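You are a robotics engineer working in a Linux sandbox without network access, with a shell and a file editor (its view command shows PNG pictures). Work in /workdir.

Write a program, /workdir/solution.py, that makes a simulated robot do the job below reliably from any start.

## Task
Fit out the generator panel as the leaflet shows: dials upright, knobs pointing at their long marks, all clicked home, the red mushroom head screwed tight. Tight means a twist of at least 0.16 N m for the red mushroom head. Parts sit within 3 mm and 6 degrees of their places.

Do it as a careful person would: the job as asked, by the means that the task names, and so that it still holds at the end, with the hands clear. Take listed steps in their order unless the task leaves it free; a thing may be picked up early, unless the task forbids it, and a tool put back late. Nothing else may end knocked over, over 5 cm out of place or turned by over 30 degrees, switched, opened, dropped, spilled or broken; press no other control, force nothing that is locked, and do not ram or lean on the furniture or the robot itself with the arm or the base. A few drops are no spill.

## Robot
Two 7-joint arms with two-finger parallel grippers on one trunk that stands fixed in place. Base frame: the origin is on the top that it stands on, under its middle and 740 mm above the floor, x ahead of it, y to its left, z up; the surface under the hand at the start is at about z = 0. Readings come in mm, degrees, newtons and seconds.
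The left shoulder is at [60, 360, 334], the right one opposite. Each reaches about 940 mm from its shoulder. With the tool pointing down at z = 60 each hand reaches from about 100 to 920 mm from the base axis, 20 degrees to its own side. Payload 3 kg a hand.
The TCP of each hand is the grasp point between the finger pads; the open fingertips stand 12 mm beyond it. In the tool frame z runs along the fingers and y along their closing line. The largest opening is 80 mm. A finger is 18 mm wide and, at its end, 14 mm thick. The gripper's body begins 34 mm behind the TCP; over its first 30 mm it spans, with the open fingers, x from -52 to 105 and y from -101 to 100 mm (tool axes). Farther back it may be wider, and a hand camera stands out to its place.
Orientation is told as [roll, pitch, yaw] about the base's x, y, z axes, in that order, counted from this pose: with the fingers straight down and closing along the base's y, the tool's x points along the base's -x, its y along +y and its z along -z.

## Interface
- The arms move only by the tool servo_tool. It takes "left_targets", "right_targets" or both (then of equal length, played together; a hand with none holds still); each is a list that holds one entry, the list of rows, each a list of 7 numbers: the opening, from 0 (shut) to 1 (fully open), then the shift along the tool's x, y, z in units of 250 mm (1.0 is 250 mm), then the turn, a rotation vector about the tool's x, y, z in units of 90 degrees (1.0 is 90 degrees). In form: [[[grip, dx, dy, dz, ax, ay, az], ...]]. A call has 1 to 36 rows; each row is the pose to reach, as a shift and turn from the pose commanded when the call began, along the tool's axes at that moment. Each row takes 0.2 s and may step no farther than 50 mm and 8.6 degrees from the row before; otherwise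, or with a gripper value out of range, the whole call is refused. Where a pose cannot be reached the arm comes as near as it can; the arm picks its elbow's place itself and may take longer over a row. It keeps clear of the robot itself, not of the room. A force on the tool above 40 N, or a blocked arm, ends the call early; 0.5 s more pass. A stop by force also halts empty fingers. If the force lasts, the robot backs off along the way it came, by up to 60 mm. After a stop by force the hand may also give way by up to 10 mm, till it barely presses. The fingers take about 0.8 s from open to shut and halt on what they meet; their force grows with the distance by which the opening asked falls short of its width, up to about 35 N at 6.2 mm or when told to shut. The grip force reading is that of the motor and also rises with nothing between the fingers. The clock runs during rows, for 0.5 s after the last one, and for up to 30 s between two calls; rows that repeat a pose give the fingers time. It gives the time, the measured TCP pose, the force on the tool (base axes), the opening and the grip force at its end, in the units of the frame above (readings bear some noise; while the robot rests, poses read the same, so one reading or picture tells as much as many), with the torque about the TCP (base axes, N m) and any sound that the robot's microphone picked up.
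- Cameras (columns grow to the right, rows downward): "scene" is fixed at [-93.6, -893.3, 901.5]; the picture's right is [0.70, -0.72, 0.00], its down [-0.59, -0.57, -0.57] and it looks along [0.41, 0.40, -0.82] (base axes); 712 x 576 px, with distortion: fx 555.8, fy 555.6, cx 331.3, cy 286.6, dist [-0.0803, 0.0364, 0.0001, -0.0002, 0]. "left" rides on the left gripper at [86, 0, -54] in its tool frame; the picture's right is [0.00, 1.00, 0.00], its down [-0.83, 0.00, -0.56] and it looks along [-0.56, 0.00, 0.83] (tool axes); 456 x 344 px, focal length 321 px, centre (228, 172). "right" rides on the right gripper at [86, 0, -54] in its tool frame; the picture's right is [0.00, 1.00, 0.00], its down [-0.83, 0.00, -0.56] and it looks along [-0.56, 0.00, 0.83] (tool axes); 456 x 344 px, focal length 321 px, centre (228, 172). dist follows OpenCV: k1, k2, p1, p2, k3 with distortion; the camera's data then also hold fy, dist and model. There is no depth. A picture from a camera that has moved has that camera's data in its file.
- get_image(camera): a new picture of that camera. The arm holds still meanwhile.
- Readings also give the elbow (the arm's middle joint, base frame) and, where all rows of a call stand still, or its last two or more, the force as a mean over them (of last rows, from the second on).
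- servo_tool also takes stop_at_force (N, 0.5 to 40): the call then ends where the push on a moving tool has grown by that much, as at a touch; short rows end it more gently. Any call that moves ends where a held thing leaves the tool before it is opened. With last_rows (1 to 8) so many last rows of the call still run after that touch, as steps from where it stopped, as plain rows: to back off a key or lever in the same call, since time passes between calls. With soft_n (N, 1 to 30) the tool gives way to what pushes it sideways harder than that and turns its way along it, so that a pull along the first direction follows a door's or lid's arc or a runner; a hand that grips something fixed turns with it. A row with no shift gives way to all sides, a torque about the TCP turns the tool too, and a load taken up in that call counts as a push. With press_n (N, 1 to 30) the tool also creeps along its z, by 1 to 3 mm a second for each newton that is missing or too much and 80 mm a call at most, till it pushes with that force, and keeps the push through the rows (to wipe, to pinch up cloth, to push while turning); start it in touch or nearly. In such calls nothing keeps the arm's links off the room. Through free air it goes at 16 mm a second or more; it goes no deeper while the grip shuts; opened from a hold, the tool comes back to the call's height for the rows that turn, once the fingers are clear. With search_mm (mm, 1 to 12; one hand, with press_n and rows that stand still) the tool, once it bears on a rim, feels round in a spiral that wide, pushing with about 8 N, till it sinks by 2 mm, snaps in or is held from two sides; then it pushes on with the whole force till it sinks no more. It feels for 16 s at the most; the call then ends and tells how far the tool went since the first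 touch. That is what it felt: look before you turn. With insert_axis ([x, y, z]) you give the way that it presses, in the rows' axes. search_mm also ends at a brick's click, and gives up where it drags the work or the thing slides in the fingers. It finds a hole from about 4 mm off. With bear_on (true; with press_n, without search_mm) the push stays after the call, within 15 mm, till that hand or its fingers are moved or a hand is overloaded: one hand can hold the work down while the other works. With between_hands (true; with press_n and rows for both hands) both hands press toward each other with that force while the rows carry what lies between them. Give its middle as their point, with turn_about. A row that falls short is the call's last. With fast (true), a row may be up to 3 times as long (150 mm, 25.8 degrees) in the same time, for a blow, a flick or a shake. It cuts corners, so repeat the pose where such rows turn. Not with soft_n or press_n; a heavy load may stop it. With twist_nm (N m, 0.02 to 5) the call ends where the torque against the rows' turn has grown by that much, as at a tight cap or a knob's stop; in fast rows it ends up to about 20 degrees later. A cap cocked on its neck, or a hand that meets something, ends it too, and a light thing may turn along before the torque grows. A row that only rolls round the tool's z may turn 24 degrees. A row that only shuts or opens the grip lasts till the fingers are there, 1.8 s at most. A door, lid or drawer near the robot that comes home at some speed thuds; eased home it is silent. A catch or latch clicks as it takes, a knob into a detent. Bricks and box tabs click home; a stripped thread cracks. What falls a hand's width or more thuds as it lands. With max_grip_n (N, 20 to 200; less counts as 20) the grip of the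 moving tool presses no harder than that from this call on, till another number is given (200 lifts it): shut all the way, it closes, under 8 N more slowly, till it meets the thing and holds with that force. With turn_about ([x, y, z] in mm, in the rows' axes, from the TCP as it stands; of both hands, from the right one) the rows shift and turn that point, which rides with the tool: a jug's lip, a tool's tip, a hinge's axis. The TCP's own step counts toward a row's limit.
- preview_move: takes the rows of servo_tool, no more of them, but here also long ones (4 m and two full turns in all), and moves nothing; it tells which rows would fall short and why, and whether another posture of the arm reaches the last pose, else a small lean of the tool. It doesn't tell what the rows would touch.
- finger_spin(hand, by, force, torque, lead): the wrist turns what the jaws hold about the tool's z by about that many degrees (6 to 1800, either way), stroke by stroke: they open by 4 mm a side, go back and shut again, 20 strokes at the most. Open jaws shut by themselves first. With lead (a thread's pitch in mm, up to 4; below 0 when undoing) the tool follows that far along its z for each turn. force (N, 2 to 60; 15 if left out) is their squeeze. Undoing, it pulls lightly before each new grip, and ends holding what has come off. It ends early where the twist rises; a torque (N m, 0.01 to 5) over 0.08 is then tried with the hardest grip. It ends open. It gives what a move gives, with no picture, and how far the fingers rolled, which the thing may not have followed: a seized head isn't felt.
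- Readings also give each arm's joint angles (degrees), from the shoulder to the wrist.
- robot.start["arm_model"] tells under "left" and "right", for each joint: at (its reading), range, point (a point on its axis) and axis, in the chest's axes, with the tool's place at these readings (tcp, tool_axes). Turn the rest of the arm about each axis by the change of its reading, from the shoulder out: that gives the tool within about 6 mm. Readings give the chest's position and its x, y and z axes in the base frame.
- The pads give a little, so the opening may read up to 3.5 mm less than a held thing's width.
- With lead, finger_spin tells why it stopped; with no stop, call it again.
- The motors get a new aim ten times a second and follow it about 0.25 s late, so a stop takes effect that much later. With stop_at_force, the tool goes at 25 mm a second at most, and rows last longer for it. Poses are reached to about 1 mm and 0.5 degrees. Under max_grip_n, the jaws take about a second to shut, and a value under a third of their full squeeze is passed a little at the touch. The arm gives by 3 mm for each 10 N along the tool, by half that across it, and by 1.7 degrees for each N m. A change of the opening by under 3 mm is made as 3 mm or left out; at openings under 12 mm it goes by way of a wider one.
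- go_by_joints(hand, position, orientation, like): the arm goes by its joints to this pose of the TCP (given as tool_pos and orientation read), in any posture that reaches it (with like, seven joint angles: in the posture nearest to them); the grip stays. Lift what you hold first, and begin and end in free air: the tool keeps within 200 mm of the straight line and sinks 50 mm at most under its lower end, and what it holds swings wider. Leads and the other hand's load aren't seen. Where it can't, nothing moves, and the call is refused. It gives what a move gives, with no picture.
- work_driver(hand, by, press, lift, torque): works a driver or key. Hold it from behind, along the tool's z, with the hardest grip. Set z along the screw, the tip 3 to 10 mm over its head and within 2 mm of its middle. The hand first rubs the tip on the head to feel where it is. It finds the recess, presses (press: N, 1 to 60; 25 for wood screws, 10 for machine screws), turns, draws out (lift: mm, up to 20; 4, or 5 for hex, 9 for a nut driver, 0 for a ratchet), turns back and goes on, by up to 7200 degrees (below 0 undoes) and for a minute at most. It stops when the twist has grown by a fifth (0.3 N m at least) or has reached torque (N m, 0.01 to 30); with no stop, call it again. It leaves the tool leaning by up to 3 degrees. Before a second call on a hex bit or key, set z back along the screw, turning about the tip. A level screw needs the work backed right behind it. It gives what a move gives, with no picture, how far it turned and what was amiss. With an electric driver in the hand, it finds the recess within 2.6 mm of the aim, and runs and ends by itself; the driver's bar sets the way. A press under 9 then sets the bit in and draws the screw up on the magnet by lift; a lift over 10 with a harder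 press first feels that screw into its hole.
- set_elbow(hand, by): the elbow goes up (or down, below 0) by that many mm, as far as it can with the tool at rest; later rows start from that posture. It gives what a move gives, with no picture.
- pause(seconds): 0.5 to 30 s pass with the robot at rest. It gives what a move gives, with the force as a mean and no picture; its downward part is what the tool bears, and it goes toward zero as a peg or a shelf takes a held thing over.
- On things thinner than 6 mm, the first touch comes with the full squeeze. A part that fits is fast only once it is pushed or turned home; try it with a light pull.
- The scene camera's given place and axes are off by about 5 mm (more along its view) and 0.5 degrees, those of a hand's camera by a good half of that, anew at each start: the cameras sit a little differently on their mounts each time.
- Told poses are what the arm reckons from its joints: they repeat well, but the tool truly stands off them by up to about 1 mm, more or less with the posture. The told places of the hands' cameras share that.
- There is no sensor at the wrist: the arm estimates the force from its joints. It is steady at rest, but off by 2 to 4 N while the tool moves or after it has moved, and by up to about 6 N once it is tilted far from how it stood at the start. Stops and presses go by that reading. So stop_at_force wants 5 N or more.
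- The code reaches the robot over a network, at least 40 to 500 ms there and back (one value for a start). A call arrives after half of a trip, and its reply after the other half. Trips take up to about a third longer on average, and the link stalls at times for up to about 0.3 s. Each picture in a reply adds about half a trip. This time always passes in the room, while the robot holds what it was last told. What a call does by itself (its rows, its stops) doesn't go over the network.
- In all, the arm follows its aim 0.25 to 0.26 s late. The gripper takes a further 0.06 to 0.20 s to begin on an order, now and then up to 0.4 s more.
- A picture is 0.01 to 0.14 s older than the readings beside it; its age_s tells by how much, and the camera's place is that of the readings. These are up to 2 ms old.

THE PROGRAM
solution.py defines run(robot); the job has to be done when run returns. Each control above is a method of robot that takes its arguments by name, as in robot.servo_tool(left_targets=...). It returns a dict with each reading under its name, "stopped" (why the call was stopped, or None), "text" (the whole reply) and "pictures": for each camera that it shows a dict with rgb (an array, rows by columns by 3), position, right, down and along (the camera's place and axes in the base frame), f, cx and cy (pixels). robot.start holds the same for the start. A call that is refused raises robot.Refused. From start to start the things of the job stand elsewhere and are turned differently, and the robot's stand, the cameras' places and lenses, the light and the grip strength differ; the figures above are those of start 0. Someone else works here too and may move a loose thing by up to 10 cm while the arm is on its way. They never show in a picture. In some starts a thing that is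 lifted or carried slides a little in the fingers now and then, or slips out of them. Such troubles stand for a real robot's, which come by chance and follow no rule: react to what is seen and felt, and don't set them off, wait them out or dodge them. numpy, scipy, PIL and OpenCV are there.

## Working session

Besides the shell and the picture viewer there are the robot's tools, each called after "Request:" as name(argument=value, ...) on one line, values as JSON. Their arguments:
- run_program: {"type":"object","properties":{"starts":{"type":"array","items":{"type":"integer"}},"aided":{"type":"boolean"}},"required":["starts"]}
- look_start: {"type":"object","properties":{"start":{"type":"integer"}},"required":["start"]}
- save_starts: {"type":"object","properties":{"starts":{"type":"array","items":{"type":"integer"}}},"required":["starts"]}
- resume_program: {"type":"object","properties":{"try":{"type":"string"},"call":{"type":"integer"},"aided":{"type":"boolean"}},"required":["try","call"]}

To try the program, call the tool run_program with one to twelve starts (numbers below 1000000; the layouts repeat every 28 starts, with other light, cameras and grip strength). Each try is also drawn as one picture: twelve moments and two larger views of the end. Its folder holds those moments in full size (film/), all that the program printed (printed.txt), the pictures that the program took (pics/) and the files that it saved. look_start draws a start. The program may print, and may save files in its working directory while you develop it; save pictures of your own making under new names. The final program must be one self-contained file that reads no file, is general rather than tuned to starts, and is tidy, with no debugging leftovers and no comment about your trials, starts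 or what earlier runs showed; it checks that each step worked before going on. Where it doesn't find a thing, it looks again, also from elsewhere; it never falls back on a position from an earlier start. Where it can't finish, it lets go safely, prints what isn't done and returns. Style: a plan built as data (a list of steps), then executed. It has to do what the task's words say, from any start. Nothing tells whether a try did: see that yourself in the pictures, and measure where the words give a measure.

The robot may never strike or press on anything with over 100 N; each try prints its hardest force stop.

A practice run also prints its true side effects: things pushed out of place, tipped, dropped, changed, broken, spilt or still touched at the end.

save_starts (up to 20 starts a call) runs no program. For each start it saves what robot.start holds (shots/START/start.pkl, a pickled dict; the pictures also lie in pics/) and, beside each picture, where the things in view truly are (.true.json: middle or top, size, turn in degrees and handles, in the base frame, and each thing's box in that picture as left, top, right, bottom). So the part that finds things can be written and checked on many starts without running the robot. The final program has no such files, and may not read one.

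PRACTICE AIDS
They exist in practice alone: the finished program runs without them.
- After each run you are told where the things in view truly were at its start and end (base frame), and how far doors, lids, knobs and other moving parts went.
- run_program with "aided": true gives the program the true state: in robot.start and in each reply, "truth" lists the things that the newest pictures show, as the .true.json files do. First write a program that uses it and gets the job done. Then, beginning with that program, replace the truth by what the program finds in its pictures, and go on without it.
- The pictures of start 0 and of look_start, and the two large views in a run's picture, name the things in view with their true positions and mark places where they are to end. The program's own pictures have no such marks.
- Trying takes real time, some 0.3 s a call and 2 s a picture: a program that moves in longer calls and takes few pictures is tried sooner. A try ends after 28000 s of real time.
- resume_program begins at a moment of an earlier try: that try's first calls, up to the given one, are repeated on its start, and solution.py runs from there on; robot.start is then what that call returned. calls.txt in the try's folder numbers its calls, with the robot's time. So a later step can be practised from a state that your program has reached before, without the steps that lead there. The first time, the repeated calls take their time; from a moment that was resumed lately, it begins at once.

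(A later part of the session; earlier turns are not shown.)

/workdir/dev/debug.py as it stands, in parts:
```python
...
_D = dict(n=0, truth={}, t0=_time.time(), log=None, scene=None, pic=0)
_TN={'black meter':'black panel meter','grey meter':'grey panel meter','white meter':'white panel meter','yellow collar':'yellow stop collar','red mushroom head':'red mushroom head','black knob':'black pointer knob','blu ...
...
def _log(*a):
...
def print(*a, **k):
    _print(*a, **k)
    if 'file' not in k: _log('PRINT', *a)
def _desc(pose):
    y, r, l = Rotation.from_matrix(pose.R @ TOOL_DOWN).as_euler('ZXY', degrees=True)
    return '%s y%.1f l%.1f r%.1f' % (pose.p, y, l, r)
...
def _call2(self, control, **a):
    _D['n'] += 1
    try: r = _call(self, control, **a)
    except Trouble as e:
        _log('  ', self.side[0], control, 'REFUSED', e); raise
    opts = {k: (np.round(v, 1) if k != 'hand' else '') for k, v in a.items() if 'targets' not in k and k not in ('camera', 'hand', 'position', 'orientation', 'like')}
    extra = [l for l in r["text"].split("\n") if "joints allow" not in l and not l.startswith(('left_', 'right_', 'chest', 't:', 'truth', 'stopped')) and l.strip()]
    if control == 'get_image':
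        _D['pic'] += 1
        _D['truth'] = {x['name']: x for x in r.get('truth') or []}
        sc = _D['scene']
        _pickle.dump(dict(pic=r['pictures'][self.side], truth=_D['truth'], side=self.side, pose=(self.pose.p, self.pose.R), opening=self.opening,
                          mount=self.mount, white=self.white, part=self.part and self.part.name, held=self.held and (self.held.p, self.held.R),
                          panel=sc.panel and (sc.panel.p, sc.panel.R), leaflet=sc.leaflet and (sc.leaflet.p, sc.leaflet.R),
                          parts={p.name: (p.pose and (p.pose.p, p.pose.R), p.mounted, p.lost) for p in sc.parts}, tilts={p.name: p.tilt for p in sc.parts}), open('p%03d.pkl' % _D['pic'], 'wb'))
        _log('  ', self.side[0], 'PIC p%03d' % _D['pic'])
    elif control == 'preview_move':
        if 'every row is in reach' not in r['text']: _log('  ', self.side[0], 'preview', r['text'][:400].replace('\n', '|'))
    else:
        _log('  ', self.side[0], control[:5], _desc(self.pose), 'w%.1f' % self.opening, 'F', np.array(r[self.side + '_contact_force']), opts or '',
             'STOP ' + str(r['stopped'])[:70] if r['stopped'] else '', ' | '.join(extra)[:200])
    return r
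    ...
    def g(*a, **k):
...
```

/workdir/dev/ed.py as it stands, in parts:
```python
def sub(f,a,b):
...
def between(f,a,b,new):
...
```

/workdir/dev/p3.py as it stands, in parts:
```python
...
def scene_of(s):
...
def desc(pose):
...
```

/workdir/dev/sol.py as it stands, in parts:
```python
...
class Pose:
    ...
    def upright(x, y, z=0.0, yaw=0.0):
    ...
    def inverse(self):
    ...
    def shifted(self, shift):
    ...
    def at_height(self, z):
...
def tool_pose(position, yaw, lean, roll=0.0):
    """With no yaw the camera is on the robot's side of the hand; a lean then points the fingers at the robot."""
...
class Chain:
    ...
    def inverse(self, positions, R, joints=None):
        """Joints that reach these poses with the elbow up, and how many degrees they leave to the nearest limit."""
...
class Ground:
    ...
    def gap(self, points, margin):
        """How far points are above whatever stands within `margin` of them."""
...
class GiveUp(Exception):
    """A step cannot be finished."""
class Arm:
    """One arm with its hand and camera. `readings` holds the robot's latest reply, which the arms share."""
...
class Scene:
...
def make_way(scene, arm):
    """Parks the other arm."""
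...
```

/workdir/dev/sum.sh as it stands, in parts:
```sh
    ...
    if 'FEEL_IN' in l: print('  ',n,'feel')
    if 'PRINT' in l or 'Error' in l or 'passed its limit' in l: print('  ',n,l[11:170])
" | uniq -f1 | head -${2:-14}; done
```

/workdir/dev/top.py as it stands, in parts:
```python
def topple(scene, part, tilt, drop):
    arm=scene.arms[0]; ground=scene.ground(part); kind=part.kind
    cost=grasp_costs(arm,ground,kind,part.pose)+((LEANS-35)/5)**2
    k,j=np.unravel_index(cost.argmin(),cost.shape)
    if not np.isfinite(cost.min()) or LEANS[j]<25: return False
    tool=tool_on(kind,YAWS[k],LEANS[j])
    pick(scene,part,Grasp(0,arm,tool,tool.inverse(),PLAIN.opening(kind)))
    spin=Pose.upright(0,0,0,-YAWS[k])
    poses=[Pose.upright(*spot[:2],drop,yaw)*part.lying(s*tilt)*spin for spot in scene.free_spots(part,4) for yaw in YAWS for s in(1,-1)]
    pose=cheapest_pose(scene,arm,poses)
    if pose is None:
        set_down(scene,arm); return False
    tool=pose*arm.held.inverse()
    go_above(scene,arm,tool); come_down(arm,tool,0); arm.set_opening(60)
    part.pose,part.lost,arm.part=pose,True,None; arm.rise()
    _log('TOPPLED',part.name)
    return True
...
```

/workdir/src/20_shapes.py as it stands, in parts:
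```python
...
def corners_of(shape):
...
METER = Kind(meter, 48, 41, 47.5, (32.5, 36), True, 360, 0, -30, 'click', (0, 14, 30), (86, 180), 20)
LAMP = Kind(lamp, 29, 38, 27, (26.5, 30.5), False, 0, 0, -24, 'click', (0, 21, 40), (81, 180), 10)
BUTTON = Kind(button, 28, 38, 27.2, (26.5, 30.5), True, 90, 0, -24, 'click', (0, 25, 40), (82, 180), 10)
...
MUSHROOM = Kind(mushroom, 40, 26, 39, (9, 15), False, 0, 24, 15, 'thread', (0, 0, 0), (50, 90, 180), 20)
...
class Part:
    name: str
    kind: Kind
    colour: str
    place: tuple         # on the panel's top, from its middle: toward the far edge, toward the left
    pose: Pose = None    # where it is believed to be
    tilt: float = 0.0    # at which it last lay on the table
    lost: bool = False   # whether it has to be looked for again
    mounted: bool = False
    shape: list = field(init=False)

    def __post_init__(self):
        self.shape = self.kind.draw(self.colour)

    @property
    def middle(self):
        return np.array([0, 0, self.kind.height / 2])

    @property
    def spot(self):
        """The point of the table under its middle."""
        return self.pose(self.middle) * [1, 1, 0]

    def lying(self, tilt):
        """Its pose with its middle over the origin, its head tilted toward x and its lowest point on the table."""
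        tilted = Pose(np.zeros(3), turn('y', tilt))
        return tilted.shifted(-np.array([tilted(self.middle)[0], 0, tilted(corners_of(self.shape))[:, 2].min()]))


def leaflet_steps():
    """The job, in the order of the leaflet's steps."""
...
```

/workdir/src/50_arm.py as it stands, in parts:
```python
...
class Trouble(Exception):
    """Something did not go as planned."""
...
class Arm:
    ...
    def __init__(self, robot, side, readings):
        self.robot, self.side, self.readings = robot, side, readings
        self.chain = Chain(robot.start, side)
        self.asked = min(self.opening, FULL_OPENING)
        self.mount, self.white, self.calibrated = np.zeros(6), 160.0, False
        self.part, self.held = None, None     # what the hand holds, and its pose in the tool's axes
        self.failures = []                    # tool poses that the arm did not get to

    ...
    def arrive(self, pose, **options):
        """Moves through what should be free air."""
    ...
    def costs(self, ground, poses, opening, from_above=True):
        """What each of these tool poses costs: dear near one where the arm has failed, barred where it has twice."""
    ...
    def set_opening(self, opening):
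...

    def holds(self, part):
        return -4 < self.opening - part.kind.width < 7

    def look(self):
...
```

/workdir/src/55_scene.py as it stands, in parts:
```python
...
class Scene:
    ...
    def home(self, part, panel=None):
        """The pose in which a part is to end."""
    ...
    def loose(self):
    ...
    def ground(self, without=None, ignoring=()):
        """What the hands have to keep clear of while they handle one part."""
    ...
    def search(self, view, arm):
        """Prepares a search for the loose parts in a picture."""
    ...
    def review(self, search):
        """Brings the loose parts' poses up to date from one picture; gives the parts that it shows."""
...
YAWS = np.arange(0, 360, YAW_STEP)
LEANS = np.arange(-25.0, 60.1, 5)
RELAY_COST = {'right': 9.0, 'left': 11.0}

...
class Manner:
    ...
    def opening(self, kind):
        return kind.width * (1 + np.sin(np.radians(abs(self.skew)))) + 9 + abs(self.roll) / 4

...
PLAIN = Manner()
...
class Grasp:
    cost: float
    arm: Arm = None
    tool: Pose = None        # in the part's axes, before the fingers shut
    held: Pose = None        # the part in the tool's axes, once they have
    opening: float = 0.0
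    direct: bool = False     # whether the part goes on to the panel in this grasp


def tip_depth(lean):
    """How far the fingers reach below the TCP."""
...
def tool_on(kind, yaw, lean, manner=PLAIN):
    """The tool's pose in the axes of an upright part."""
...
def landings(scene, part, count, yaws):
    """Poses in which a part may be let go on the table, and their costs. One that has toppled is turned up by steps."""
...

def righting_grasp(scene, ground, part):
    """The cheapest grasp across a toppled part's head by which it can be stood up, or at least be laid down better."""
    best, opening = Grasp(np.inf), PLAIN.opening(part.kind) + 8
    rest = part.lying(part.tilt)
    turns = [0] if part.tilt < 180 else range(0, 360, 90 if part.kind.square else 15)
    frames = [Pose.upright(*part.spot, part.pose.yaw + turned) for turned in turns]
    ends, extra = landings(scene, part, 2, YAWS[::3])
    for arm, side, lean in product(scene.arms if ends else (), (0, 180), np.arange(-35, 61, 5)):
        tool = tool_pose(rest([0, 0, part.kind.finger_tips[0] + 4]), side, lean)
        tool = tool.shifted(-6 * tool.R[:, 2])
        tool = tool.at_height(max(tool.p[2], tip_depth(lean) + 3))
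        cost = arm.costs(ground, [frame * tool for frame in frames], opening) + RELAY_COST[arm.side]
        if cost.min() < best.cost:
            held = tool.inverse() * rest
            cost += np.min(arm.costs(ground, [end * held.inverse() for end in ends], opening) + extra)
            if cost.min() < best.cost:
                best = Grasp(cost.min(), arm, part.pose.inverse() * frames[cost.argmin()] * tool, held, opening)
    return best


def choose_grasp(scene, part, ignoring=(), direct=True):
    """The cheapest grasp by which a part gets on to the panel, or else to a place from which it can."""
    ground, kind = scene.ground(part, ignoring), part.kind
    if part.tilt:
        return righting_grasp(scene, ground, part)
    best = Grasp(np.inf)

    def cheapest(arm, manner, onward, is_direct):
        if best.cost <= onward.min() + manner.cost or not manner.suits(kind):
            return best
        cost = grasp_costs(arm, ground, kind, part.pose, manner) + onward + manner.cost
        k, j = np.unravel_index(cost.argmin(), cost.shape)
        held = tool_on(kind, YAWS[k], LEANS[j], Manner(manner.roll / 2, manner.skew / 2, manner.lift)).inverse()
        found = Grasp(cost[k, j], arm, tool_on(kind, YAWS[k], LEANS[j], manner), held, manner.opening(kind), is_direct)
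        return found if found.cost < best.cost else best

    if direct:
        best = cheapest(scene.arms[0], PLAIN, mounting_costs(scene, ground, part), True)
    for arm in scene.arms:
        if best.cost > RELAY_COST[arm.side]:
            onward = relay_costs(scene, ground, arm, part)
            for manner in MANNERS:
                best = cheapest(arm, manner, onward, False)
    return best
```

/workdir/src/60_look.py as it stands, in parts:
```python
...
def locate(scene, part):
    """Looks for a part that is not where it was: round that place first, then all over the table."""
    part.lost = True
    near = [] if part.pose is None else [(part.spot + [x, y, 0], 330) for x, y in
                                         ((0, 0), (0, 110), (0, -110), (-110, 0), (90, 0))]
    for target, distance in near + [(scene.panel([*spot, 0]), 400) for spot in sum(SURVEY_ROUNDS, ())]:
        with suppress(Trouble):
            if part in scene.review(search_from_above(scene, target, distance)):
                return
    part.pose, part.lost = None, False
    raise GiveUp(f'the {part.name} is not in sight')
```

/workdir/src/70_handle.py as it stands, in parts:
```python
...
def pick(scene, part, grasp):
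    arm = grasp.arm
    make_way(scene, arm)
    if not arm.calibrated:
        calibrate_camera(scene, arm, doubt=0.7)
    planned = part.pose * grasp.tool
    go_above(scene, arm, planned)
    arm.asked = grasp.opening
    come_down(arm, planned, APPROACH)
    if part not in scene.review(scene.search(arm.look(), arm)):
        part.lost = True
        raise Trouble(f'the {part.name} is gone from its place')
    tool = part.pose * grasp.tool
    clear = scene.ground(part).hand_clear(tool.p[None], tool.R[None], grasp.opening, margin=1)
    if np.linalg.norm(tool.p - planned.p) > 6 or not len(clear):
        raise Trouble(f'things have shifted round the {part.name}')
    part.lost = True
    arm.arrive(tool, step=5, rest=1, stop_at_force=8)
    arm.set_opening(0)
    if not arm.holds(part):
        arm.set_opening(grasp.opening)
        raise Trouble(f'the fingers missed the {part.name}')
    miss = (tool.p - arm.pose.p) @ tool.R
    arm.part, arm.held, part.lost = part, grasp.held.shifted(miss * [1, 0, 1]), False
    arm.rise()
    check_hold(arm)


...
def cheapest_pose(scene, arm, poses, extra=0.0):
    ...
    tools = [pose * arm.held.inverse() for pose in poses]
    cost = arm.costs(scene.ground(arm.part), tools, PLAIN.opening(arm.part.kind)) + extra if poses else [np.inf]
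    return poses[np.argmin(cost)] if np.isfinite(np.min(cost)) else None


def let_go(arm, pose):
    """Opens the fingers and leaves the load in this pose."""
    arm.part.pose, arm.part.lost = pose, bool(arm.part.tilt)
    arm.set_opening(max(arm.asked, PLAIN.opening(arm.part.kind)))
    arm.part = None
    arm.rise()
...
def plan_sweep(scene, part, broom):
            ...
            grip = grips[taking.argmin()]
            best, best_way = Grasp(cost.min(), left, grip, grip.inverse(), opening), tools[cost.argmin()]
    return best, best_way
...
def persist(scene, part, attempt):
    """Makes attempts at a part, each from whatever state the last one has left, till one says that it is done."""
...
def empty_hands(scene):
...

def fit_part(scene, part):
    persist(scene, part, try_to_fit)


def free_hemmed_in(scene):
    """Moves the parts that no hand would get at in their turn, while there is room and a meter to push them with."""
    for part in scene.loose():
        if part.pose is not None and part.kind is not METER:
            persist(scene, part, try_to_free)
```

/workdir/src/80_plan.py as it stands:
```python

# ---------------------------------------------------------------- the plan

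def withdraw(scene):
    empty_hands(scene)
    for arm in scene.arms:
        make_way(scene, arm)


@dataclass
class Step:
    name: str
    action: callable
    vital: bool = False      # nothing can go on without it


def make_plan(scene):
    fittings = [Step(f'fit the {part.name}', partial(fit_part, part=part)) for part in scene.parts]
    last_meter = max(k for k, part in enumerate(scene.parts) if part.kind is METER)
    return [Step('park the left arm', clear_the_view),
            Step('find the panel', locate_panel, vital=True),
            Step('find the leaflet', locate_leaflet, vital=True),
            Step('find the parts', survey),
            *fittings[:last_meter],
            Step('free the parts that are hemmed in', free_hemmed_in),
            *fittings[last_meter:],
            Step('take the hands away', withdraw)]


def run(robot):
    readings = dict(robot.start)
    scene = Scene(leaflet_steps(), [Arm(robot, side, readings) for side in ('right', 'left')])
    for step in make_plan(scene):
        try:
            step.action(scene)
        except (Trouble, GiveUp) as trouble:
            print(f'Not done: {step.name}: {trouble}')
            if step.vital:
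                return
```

View /workdir/view/a.png

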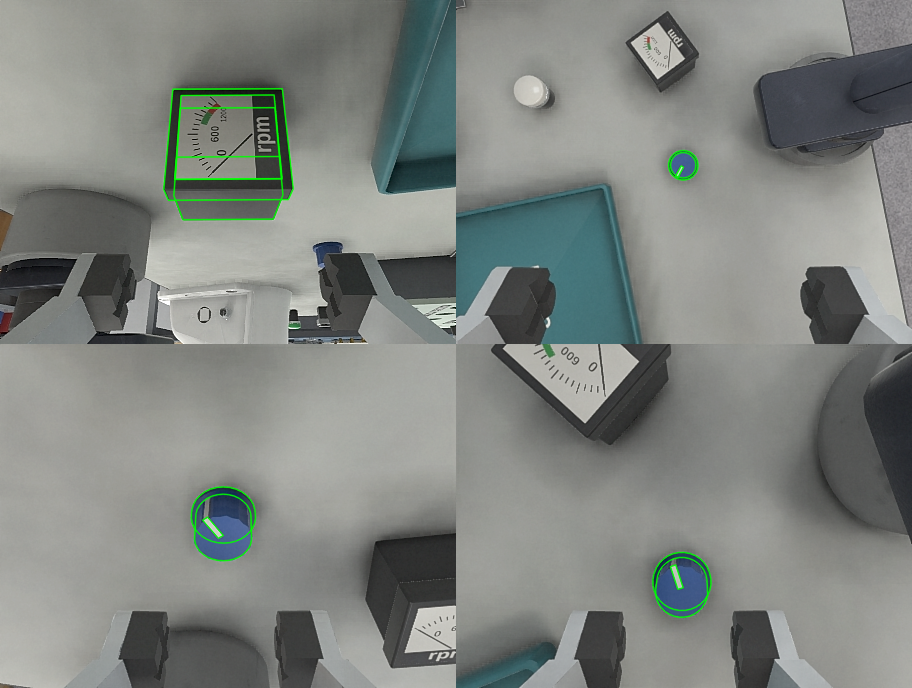

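```bash
cd /workdir; grep -n "holds(\|PLAIN.opening\|kind.width" src/*.py; cat > /tmp/e.py <<'E'
import sys; sys.path.insert(0,'dev')
from ed import *
sub('20_shapes.py','''    mounted: bool = False
''','''    stayed: bool = False     # whether the last search for it found it where it was believed to be
    mounted: bool = False
''')
sub('20_shapes.py','''    pose: Pose = None    # where it is believed to be
    tilt: float = 0.0    # at which it last lay on the table
    lost: bool = False   # whether it has to be looked for again
''','''    pose: Pose = None        # where it is believed to be
    tilt: float = 0.0        # at which it last lay on the table
    lost: bool = False       # whether it has to be looked for again
''')
sub('20_shapes.py','''    place: tuple         # on the panel's top''','''    place: tuple             # on the panel's top''')
sub('60_look.py','''    part.lost = True
    near =''','''    part.lost, believed = True, part.pose
    near =''')
sub('60_look.py','''distance)):
                return
''','''distance)):
                part.stayed = believed is not None and np.linalg.norm(part.pose.p - believed.p) < 3
                return
''')
sub('70_handle.py','''    if part not in scene.review(scene.search(arm.look(), arm)):
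        part.lost = True
        raise Trouble(f'the {part.name} is gone from its place')
''','''    if part not in scene.review(scene.search(arm.look(), arm)) and not part.stayed:
        part.lost = True
        raise Trouble(f'the {part.name} does not show in its place')
''')
sub('70_handle.py','''    part.lost = True
    arm.arrive(tool, step=5, rest=1, stop_at_force=8)
    arm.set_opening(0)
    if not arm.holds(part):
''','''    part.lost, part.stayed, arm.span = True, False, grasp.span
    arm.arrive(tool, step=5, rest=1, stop_at_force=8)
    arm.set_opening(0)
    if not arm.holds():
''')
sub('70_handle.py','''    if not arm.holds(part):
        part.lost, arm.part''','''    if not arm.holds():
        part.lost, arm.part''')
sub('70_handle.py','tools, PLAIN.opening(arm.part.kind)) + extra','tools, arm.span + PLAY) + extra')
sub('70_handle.py','arm.set_opening(max(arm.asked, PLAIN.opening(arm.part.kind)))','arm.set_opening(max(arm.asked, arm.span + PLAY))')
sub('70_handle.py','Grasp(cost.min(), left, grip, grip.inverse(), opening)','Grasp(cost.min(), left, grip, grip.inverse(), kind.width, opening)')
sub('50_arm.py','''    def holds(self, part):
        return -4 < self.opening - part.kind.width < 7
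''','''    def holds(self):
        return -4 < self.opening - self.span < 7
''')
sub('50_arm.py','''        self.failures = [] ''','''        self.span = 0.0                       # how wide that is between the fingers
        self.failures = [] ''')
sub('55_scene.py','''RELAY_COST = {''','''PLAY = 9.0               # by how much the fingers open wider than what they take
RELAY_COST = {''')
sub('55_scene.py','+ 9 + abs(self.roll) / 4','+ PLAY + abs(self.roll) / 4')
sub('55_scene.py','''    opening: float = 0.0
''','''    span: float = 0.0        # of the part between the fingers
    opening: float = 0.0
''')
sub('55_scene.py','''        found = Grasp(cost[k, j], arm, tool_on(kind, YAWS[k], LEANS[j], manner), held, manner.opening(kind), is_direct)
''','''        tool = tool_on(kind, YAWS[k], LEANS[j], manner)
        found = Grasp(cost[k, j], arm, tool, held, kind.width, manner.opening(kind), is_direct)
''')
between('55_scene.py','def righting_grasp','def choose_grasp','''def righting_grasp(scene, ground, part):
    """The cheapest grasp by which a toppled part can be stood up, or at least be laid down in a better place."""
    kind, rest, best = part.kind, part.lying(part.tilt), Grasp(np.inf)
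    holds = [(yaw, rest([0, 0, kind.finger_tips[0] + 4]), kind.width) for yaw in (0, 180)]
    if 75 < part.tilt < 105:
        holds += [(yaw, rest(part.middle), kind.height + 1) for yaw in (90, 270)]
    turns = [0, 12, -12] if part.tilt < 180 else range(0, 360, 90 if kind.square else 15)
    frames = [Pose.upright(*part.spot, part.pose.yaw + turned) for turned in turns]
    askew = np.abs(turns) / 2 * (part.tilt < 180)
    ends, extra = landings(scene, part, 2, YAWS[::3])
    for (yaw, point, span), arm, lean in product(holds if ends else (), scene.arms, np.arange(-35, 61, 5)):
        tool, opening = tool_pose(point, yaw, lean), span + PLAY + 5
        tool = tool.shifted(-6 * tool.R[:, 2])
        tool = tool.at_height(max(tool.p[2], tip_depth(lean) + 3))
        cost = arm.costs(ground, [frame * tool for frame in frames], opening) + RELAY_COST[arm.side] + askew
        if cost.min() + extra.min() < best.cost:
            held = tool.inverse() * rest
            cost += np.min(arm.costs(ground, [end * held.inverse() for end in ends], opening) + extra)
            if cost.min() < best.cost:
                best = Grasp(cost.min(), arm, part.pose.inverse() * frames[cost.argmin()] * tool, held, span, opening)
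    return best


''')
sub('/workdir/dev/top.py','tool.inverse(),PLAIN','tool.inverse(),kind.width,PLAIN')
E
python /tmp/e.py; ./build.sh d dev/top.py; cd dev; cat > w10.py <<'E'
from p3 import *
rng=np.random.default_rng(int(sys.argv[1]))
for s in map(int,sys.argv[2:]):
    sc=scene_of(s)
    for k,p in enumerate(sc.parts):
        if p.kind in(LAMP,BUTTON,MUSHROOM) and rng.random()<.35:
            p0=p.pose;g=sc.ground(p)
            for _ in range(50):
                yaw=rng.uniform(0,360);t=p.kind.rests[0]
                pose=Pose.upright(*(p0.p[:2]+rng.normal(0,8,2)),0,yaw)*Pose.upright(30,0)*p.lying(t)
                if g.gap(pose(corners_of(p.shape))*[1,1,0],1).min()==0: break
            p.pose,p.tilt=pose,t;t0=time.time();G=choose_grasp(sc,p);msg=''
            if not G.arm:
                msg='FAIL'
                for o in sc.loose():
                    if o is not p and np.linalg.norm(o.spot-p.spot)<130 and choose_grasp(sc,p,[o]).arm: msg='after '+o.name;break
            print(s,p.name,p.spot.round()[:2],'panel y',sc.panel.p[1],'yaw %.0f'%yaw,'%.1f'%G.cost,G.arm and (G.arm.side,desc(p.pose*G.tool),G.span),msg,'%.0fs'%(time.time()-t0),flush=True)
            p.tilt=0
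        p.pose=sc.home(p);p.mounted=True
E
(python w10.py 1 0 1 2 3 4 5 6 7 > /tmp/a.txt & python w10.py 2 8 9 10 11 13 14 15 16 > /tmp/b.txt; wait); cat /tmp/a.txt /tmp/b.txt | cut -c1-130
```

```text
src/50_arm.py:129:    def holds(self, part):
src/50_arm.py:130:        return -4 < self.opening - part.kind.width < 7
src/55_scene.py:127:        return kind.width * (1 + np.sin(np.radians(abs(self.skew)))) + 9 + abs(self.roll) / 4
src/55_scene.py:130:        tip = kind.finger_tips[0] + self.lift + kind.width / 2 * np.sin(np.radians(abs(self.roll)))
src/55_scene.py:218:    best, opening = Grasp(np.inf), PLAIN.opening(part.kind) + 8
src/70_handle.py:42:    if not arm.holds(part):
src/70_handle.py:54:    if not arm.holds(part):
src/70_handle.py:63:    cost = arm.costs(scene.ground(arm.part), tools, PLAIN.opening(arm.part.kind)) + extra if poses else [np.inf]
src/70_handle.py:70:    arm.set_opening(max(arm.asked, PLAIN.opening(arm.part.kind)))
src/70_handle.py:247:    left, kind, opening = scene.arms[1], broom.kind, PLAIN.opening(broom.kind)
src/70_handle.py:257:        cost = left.costs(ground, sum(tools, []), kind.width, from_above=False).reshape(len(ways), -1).max(1)
src/70_handle.py:258:        cost += left.costs(ground, ends, kind.width) + [extra for _, extra in ways] + taking.min() + abs(shift) / 12
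0 yellow lamp [ 260. -693.] panel y -450.0 yaw 298 42.4 ('right', 'y-152 l10 r0 z19', 39)  1s
0 green lamp [ 176. -728.] panel y -450.0 yaw 271 9.2 ('right', 'y91 l-25 r0 z20', 27)  3s
0 red lamp [ 269. -690.] panel y -450.0 yaw 163 22.7 ('right', 'y-17 l-5 r0 z21', 27)  3s
0 green button [ 340. -661.] panel y -450.0 yaw 175 39.5 ('right', 'y85 l0 r0 z19', 39)  2s
1 red mushroom head [376. -64.] panel y -350.0 yaw 58 9.3 ('right', 'y58 l35 r0 z22', 39)  2s
1 red lamp [ 257. -647.] panel y -350.0 yaw 190 19.1 ('right', 'y-158 l50 r0 z19', 27)  4s
2 red mushroom head [ 392. -275.] panel y -450.0 yaw 302 inf None FAIL 0s
2 yellow lamp [ 309. -703.] panel y -450.0 yaw 295 42.1 ('right', 'y25 l-10 r0 z19', 39)  1s
2 green lamp [ 208. -748.] panel y -450.0 yaw 289 10.2 ('right', 'y109 l-30 r0 z20', 27)  3s
2 black button [ 216. -630.] panel y -450.0 yaw 3 39.9 ('right', 'y-87 l20 r0 z19', 39)  1s
3 white lamp [ 467. -468.] panel y -350.0 yaw 77 inf None FAIL 1s
3 green lamp [ 155. -634.] panel y -350.0 yaw 174 40.0 ('right', 'y-96 l20 r0 z19', 39)  3s
3 red lamp [ 245. -637.] panel y -350.0 yaw 242 10.3 ('right', 'y62 l-30 r0 z20', 27)  4s
3 black button [ 163. -547.] panel y -350.0 yaw 277 9.8 ('right', 'y97 l-30 r0 z20', 27.2)  3s
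4 red mushroom head [ 376. -165.] panel y -350.0 yaw 297 18.5 ('right', 'y105 l0 r0 z23', 39)  2s
4 white lamp [ 353. -633.] panel y -350.0 yaw 249 10.5 ('right', 'y69 l-30 r0 z20', 27)  5s
4 yellow lamp [ 258. -550.] panel y -350.0 yaw 235 inf None after red lamp 3s
4 red lamp [ 238. -600.] panel y -350.0 yaw 196 39.4 ('right', 'y-74 l30 r0 z18', 39)  4s
4 green button [ 358. -584.] panel y -350.0 yaw 275 11.5 ('right', 'y95 l-25 r0 z20', 27.2)  2s
5 black button [ 154. -507.] panel y -350.0 yaw 73 42.4 ('right', 'y-107 l50 r0 z18', 27.2)  1s
6 red mushroom head [ 335. -144.] panel y -350.0 yaw 208 inf None FAIL 0s
6 red button [ 427. -649.] panel y -350.0 yaw 176 14.7 ('right', 'y-4 l-10 r0 z20', 27.2)  5s
7 white lamp [ 358. -733.] panel y -450.0 yaw 277 9.3 ('right', 'y97 l-30 r0 z20', 27)  3s
7 blue lamp [ 432. -738.] panel y -450.0 yaw 305 9.2 ('right', 'y125 l-30 r0 z20', 27)  3s
7 red lamp [ 209. -784.] panel y -450.0 yaw 303 9.3 ('right', 'y123 l-30 r0 z20', 27)  4s
8 red mushroom head [ 346. -237.] panel y -450.0 yaw 107 11.8 ('right', 'y107 l50 r0 z20', 39)  2s
8 green lamp [ 387. -742.] panel y -450.0 yaw 20 39.4 ('right', 'y-70 l0 r0 z19', 39)  4s
8 red lamp [ 202. -697.] panel y -450.0 yaw 156 24.9 ('right', 'y-24 l-5 r0 z21', 27)  3s
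9 white lamp [ 356. -589.] panel y -350.0 yaw 125 inf None after green button 4s
9 green lamp [ 232. -668.] panel y -350.0 yaw 333 9.6 ('right', 'y-27 l50 r0 z19', 27)  3s
9 blue lamp [ 449. -523.] panel y -350.0 yaw 38 inf None FAIL 1s
11 red mushroom head [ 414. -271.] panel y -450.0 yaw 14 inf None FAIL 0s
11 black button [ 182. -616.] panel y -450.0 yaw 62 41.1 ('right', 'y-118 l25 r0 z20', 27.2)  2s
13 red mushroom head [ 346. -237.] panel y -450.0 yaw 176 14.5 ('left', 'y-4 l0 r0 z23', 39)  1s
13 red button [ 420. -769.] panel y -450.0 yaw 248 9.6 ('right', 'y68 l-20 r0 z20', 27.2)  3s
13 black button [ 185. -549.] panel y -450.0 yaw 334 52.0 ('right', 'y-128 l50 r0 z18', 39)  1s
14 red mushroom head [ 395. -128.] panel y -350.0 yaw 4 16.5 ('right', 'y16 l50 r0 z20', 39)  1s
14 green lamp [ 144. -575.] panel y -350.0 yaw 18 inf None after black button 4s
14 red lamp [ 420. -617.] panel y -350.0 yaw 53 18.5 ('right', 'y-127 l-5 r0 z21', 27)  5s
14 green button [ 484. -434.] panel y -350.0 yaw 67 inf None FAIL 1s
15 white lamp [ 451. -753.] panel y -450.0 yaw 352 39.4 ('right', 'y-98 l5 r0 z19', 39)  3s
15 yellow lamp [ 158. -632.] panel y -450.0 yaw 223 inf None after black button 5s
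16 yellow lamp [ 246. -488.] panel y -250.0 yaw 318 inf None after green lamp 3s
16 green lamp [ 213. -549.] panel y -250.0 yaw 198 39.4 ('right', 'y-72 l45 r0 z18', 39)  3s
16 blue lamp [ 453. -471.] panel y -250.0 yaw 326 9.2 ('right', 'y146 l-20 r0 z21', 27)  2s
16 red lamp [ 271. -509.] panel y -250.0 yaw 168 39.4 ('right', 'y-12 l50 r0 z19', 27)  3s
16 black button [ 199. -457.] panel y -250.0 yaw 231 47.5 ('right', 'y-51 l50 r0 z18', 39)  1s
```

```bash
cd /workdir; cat > /tmp/e.py <<'E'
import sys; sys.path.insert(0,'dev')
from ed import *
sub('70_handle.py','''        if part.pose is not None and part.kind is not METER:
            persist(scene, part, try_to_free)
''','''        if part.pose is not None and part.kind is not METER:
            with suppress(GiveUp):
                persist(scene, part, try_to_free)
''')
sub('70_handle.py','''def fit_part(scene, part):
''','''def fit_part(scene, part):
    for under in scene.parts[:scene.parts.index(part)]:
        if under.place == part.place and not under.mounted:
            raise GiveUp(f'the {under.name} has to go on first')
''')
open('src/80_plan.py','w').write('''

# ---------------------------------------------------------------- the plan

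def withdraw(scene):
    """Sets down whatever the hands still hold, and parks them."""
    for _ in range(3):
        with suppress(Trouble):
            empty_hands(scene)
    for arm in scene.arms:
        make_way(scene, arm)


@dataclass
class Step:
    name: str
    action: callable
    vital: bool = False      # nothing can go on without it


def make_plan(scene):
    fittings = [Step(f'fit the {part.name}', partial(fit_part, part=part)) for part in scene.parts]
    last_meter = max(k for k, part in enumerate(scene.parts) if part.kind is METER)
    return [Step('park the left arm', clear_the_view),
            Step('find the panel', locate_panel, vital=True),
            Step('find the leaflet', locate_leaflet, vital=True),
            Step('find the parts', survey),
            *fittings[:last_meter],
            Step('free the parts that are hemmed in', free_hemmed_in),
            *fittings[last_meter:],
            Step('take the hands away', withdraw)]


def run(robot):
    readings = dict(robot.start)
    scene = Scene(leaflet_steps(), [Arm(robot, side, readings) for side in ('right', 'left')])
    plan = make_plan(scene)
    for number, step in enumerate(plan):
        try:
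            step.action(scene)
        except Exception as trouble:
            print(f'Not done: {step.name}: {trouble}')
            if step.vital:
                print('Not begun:', ', '.join(later.name for later in plan[number + 1:]))
                return
''')
sub('/workdir/dev/debug.py','''    if control == 'get_image':
''','''    for x in r.get('truth') or []:
        old = _D.setdefault('at', {}).get(x['name']); c = np.array(x['centre']); held = [a.part.name for a in _D['scene'].arms if a.part]
        if old is not None and np.linalg.norm(c - old) > 2.5 and x['name'] not in [_TN[h] for h in held] and old[2] < 25 and c[2] < 25: _log('MOVED', x['name'], old, c, x['tilt'])
        _D['at'][x['name']] = c if x['name'] not in [_TN[h] for h in held] else None
    for h in [a.part.name for a in _D['scene'].arms if a.part]: _D.setdefault('at', {})[_TN[h]] = None
    if control == 'get_image':
''')
sub('/workdir/dev/debug.py','''    if 'file' not in k: _log('PRINT', *a)
''','''    if 'file' not in k: _log('PRINT', *a)
    if str(a[0]).startswith('Not done'): _log(_tb.format_exc())
''')
sub('/workdir/dev/sum.sh',"if 'PRINT' in l or","if 'PRINT' in l or 'MOVED' in l or 'SWEEP' in l or")
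E
python /tmp/e.py; ./build.sh d; rm -rf dev/src_026; cp -r src dev/src_026
```

```text
(no output)
```

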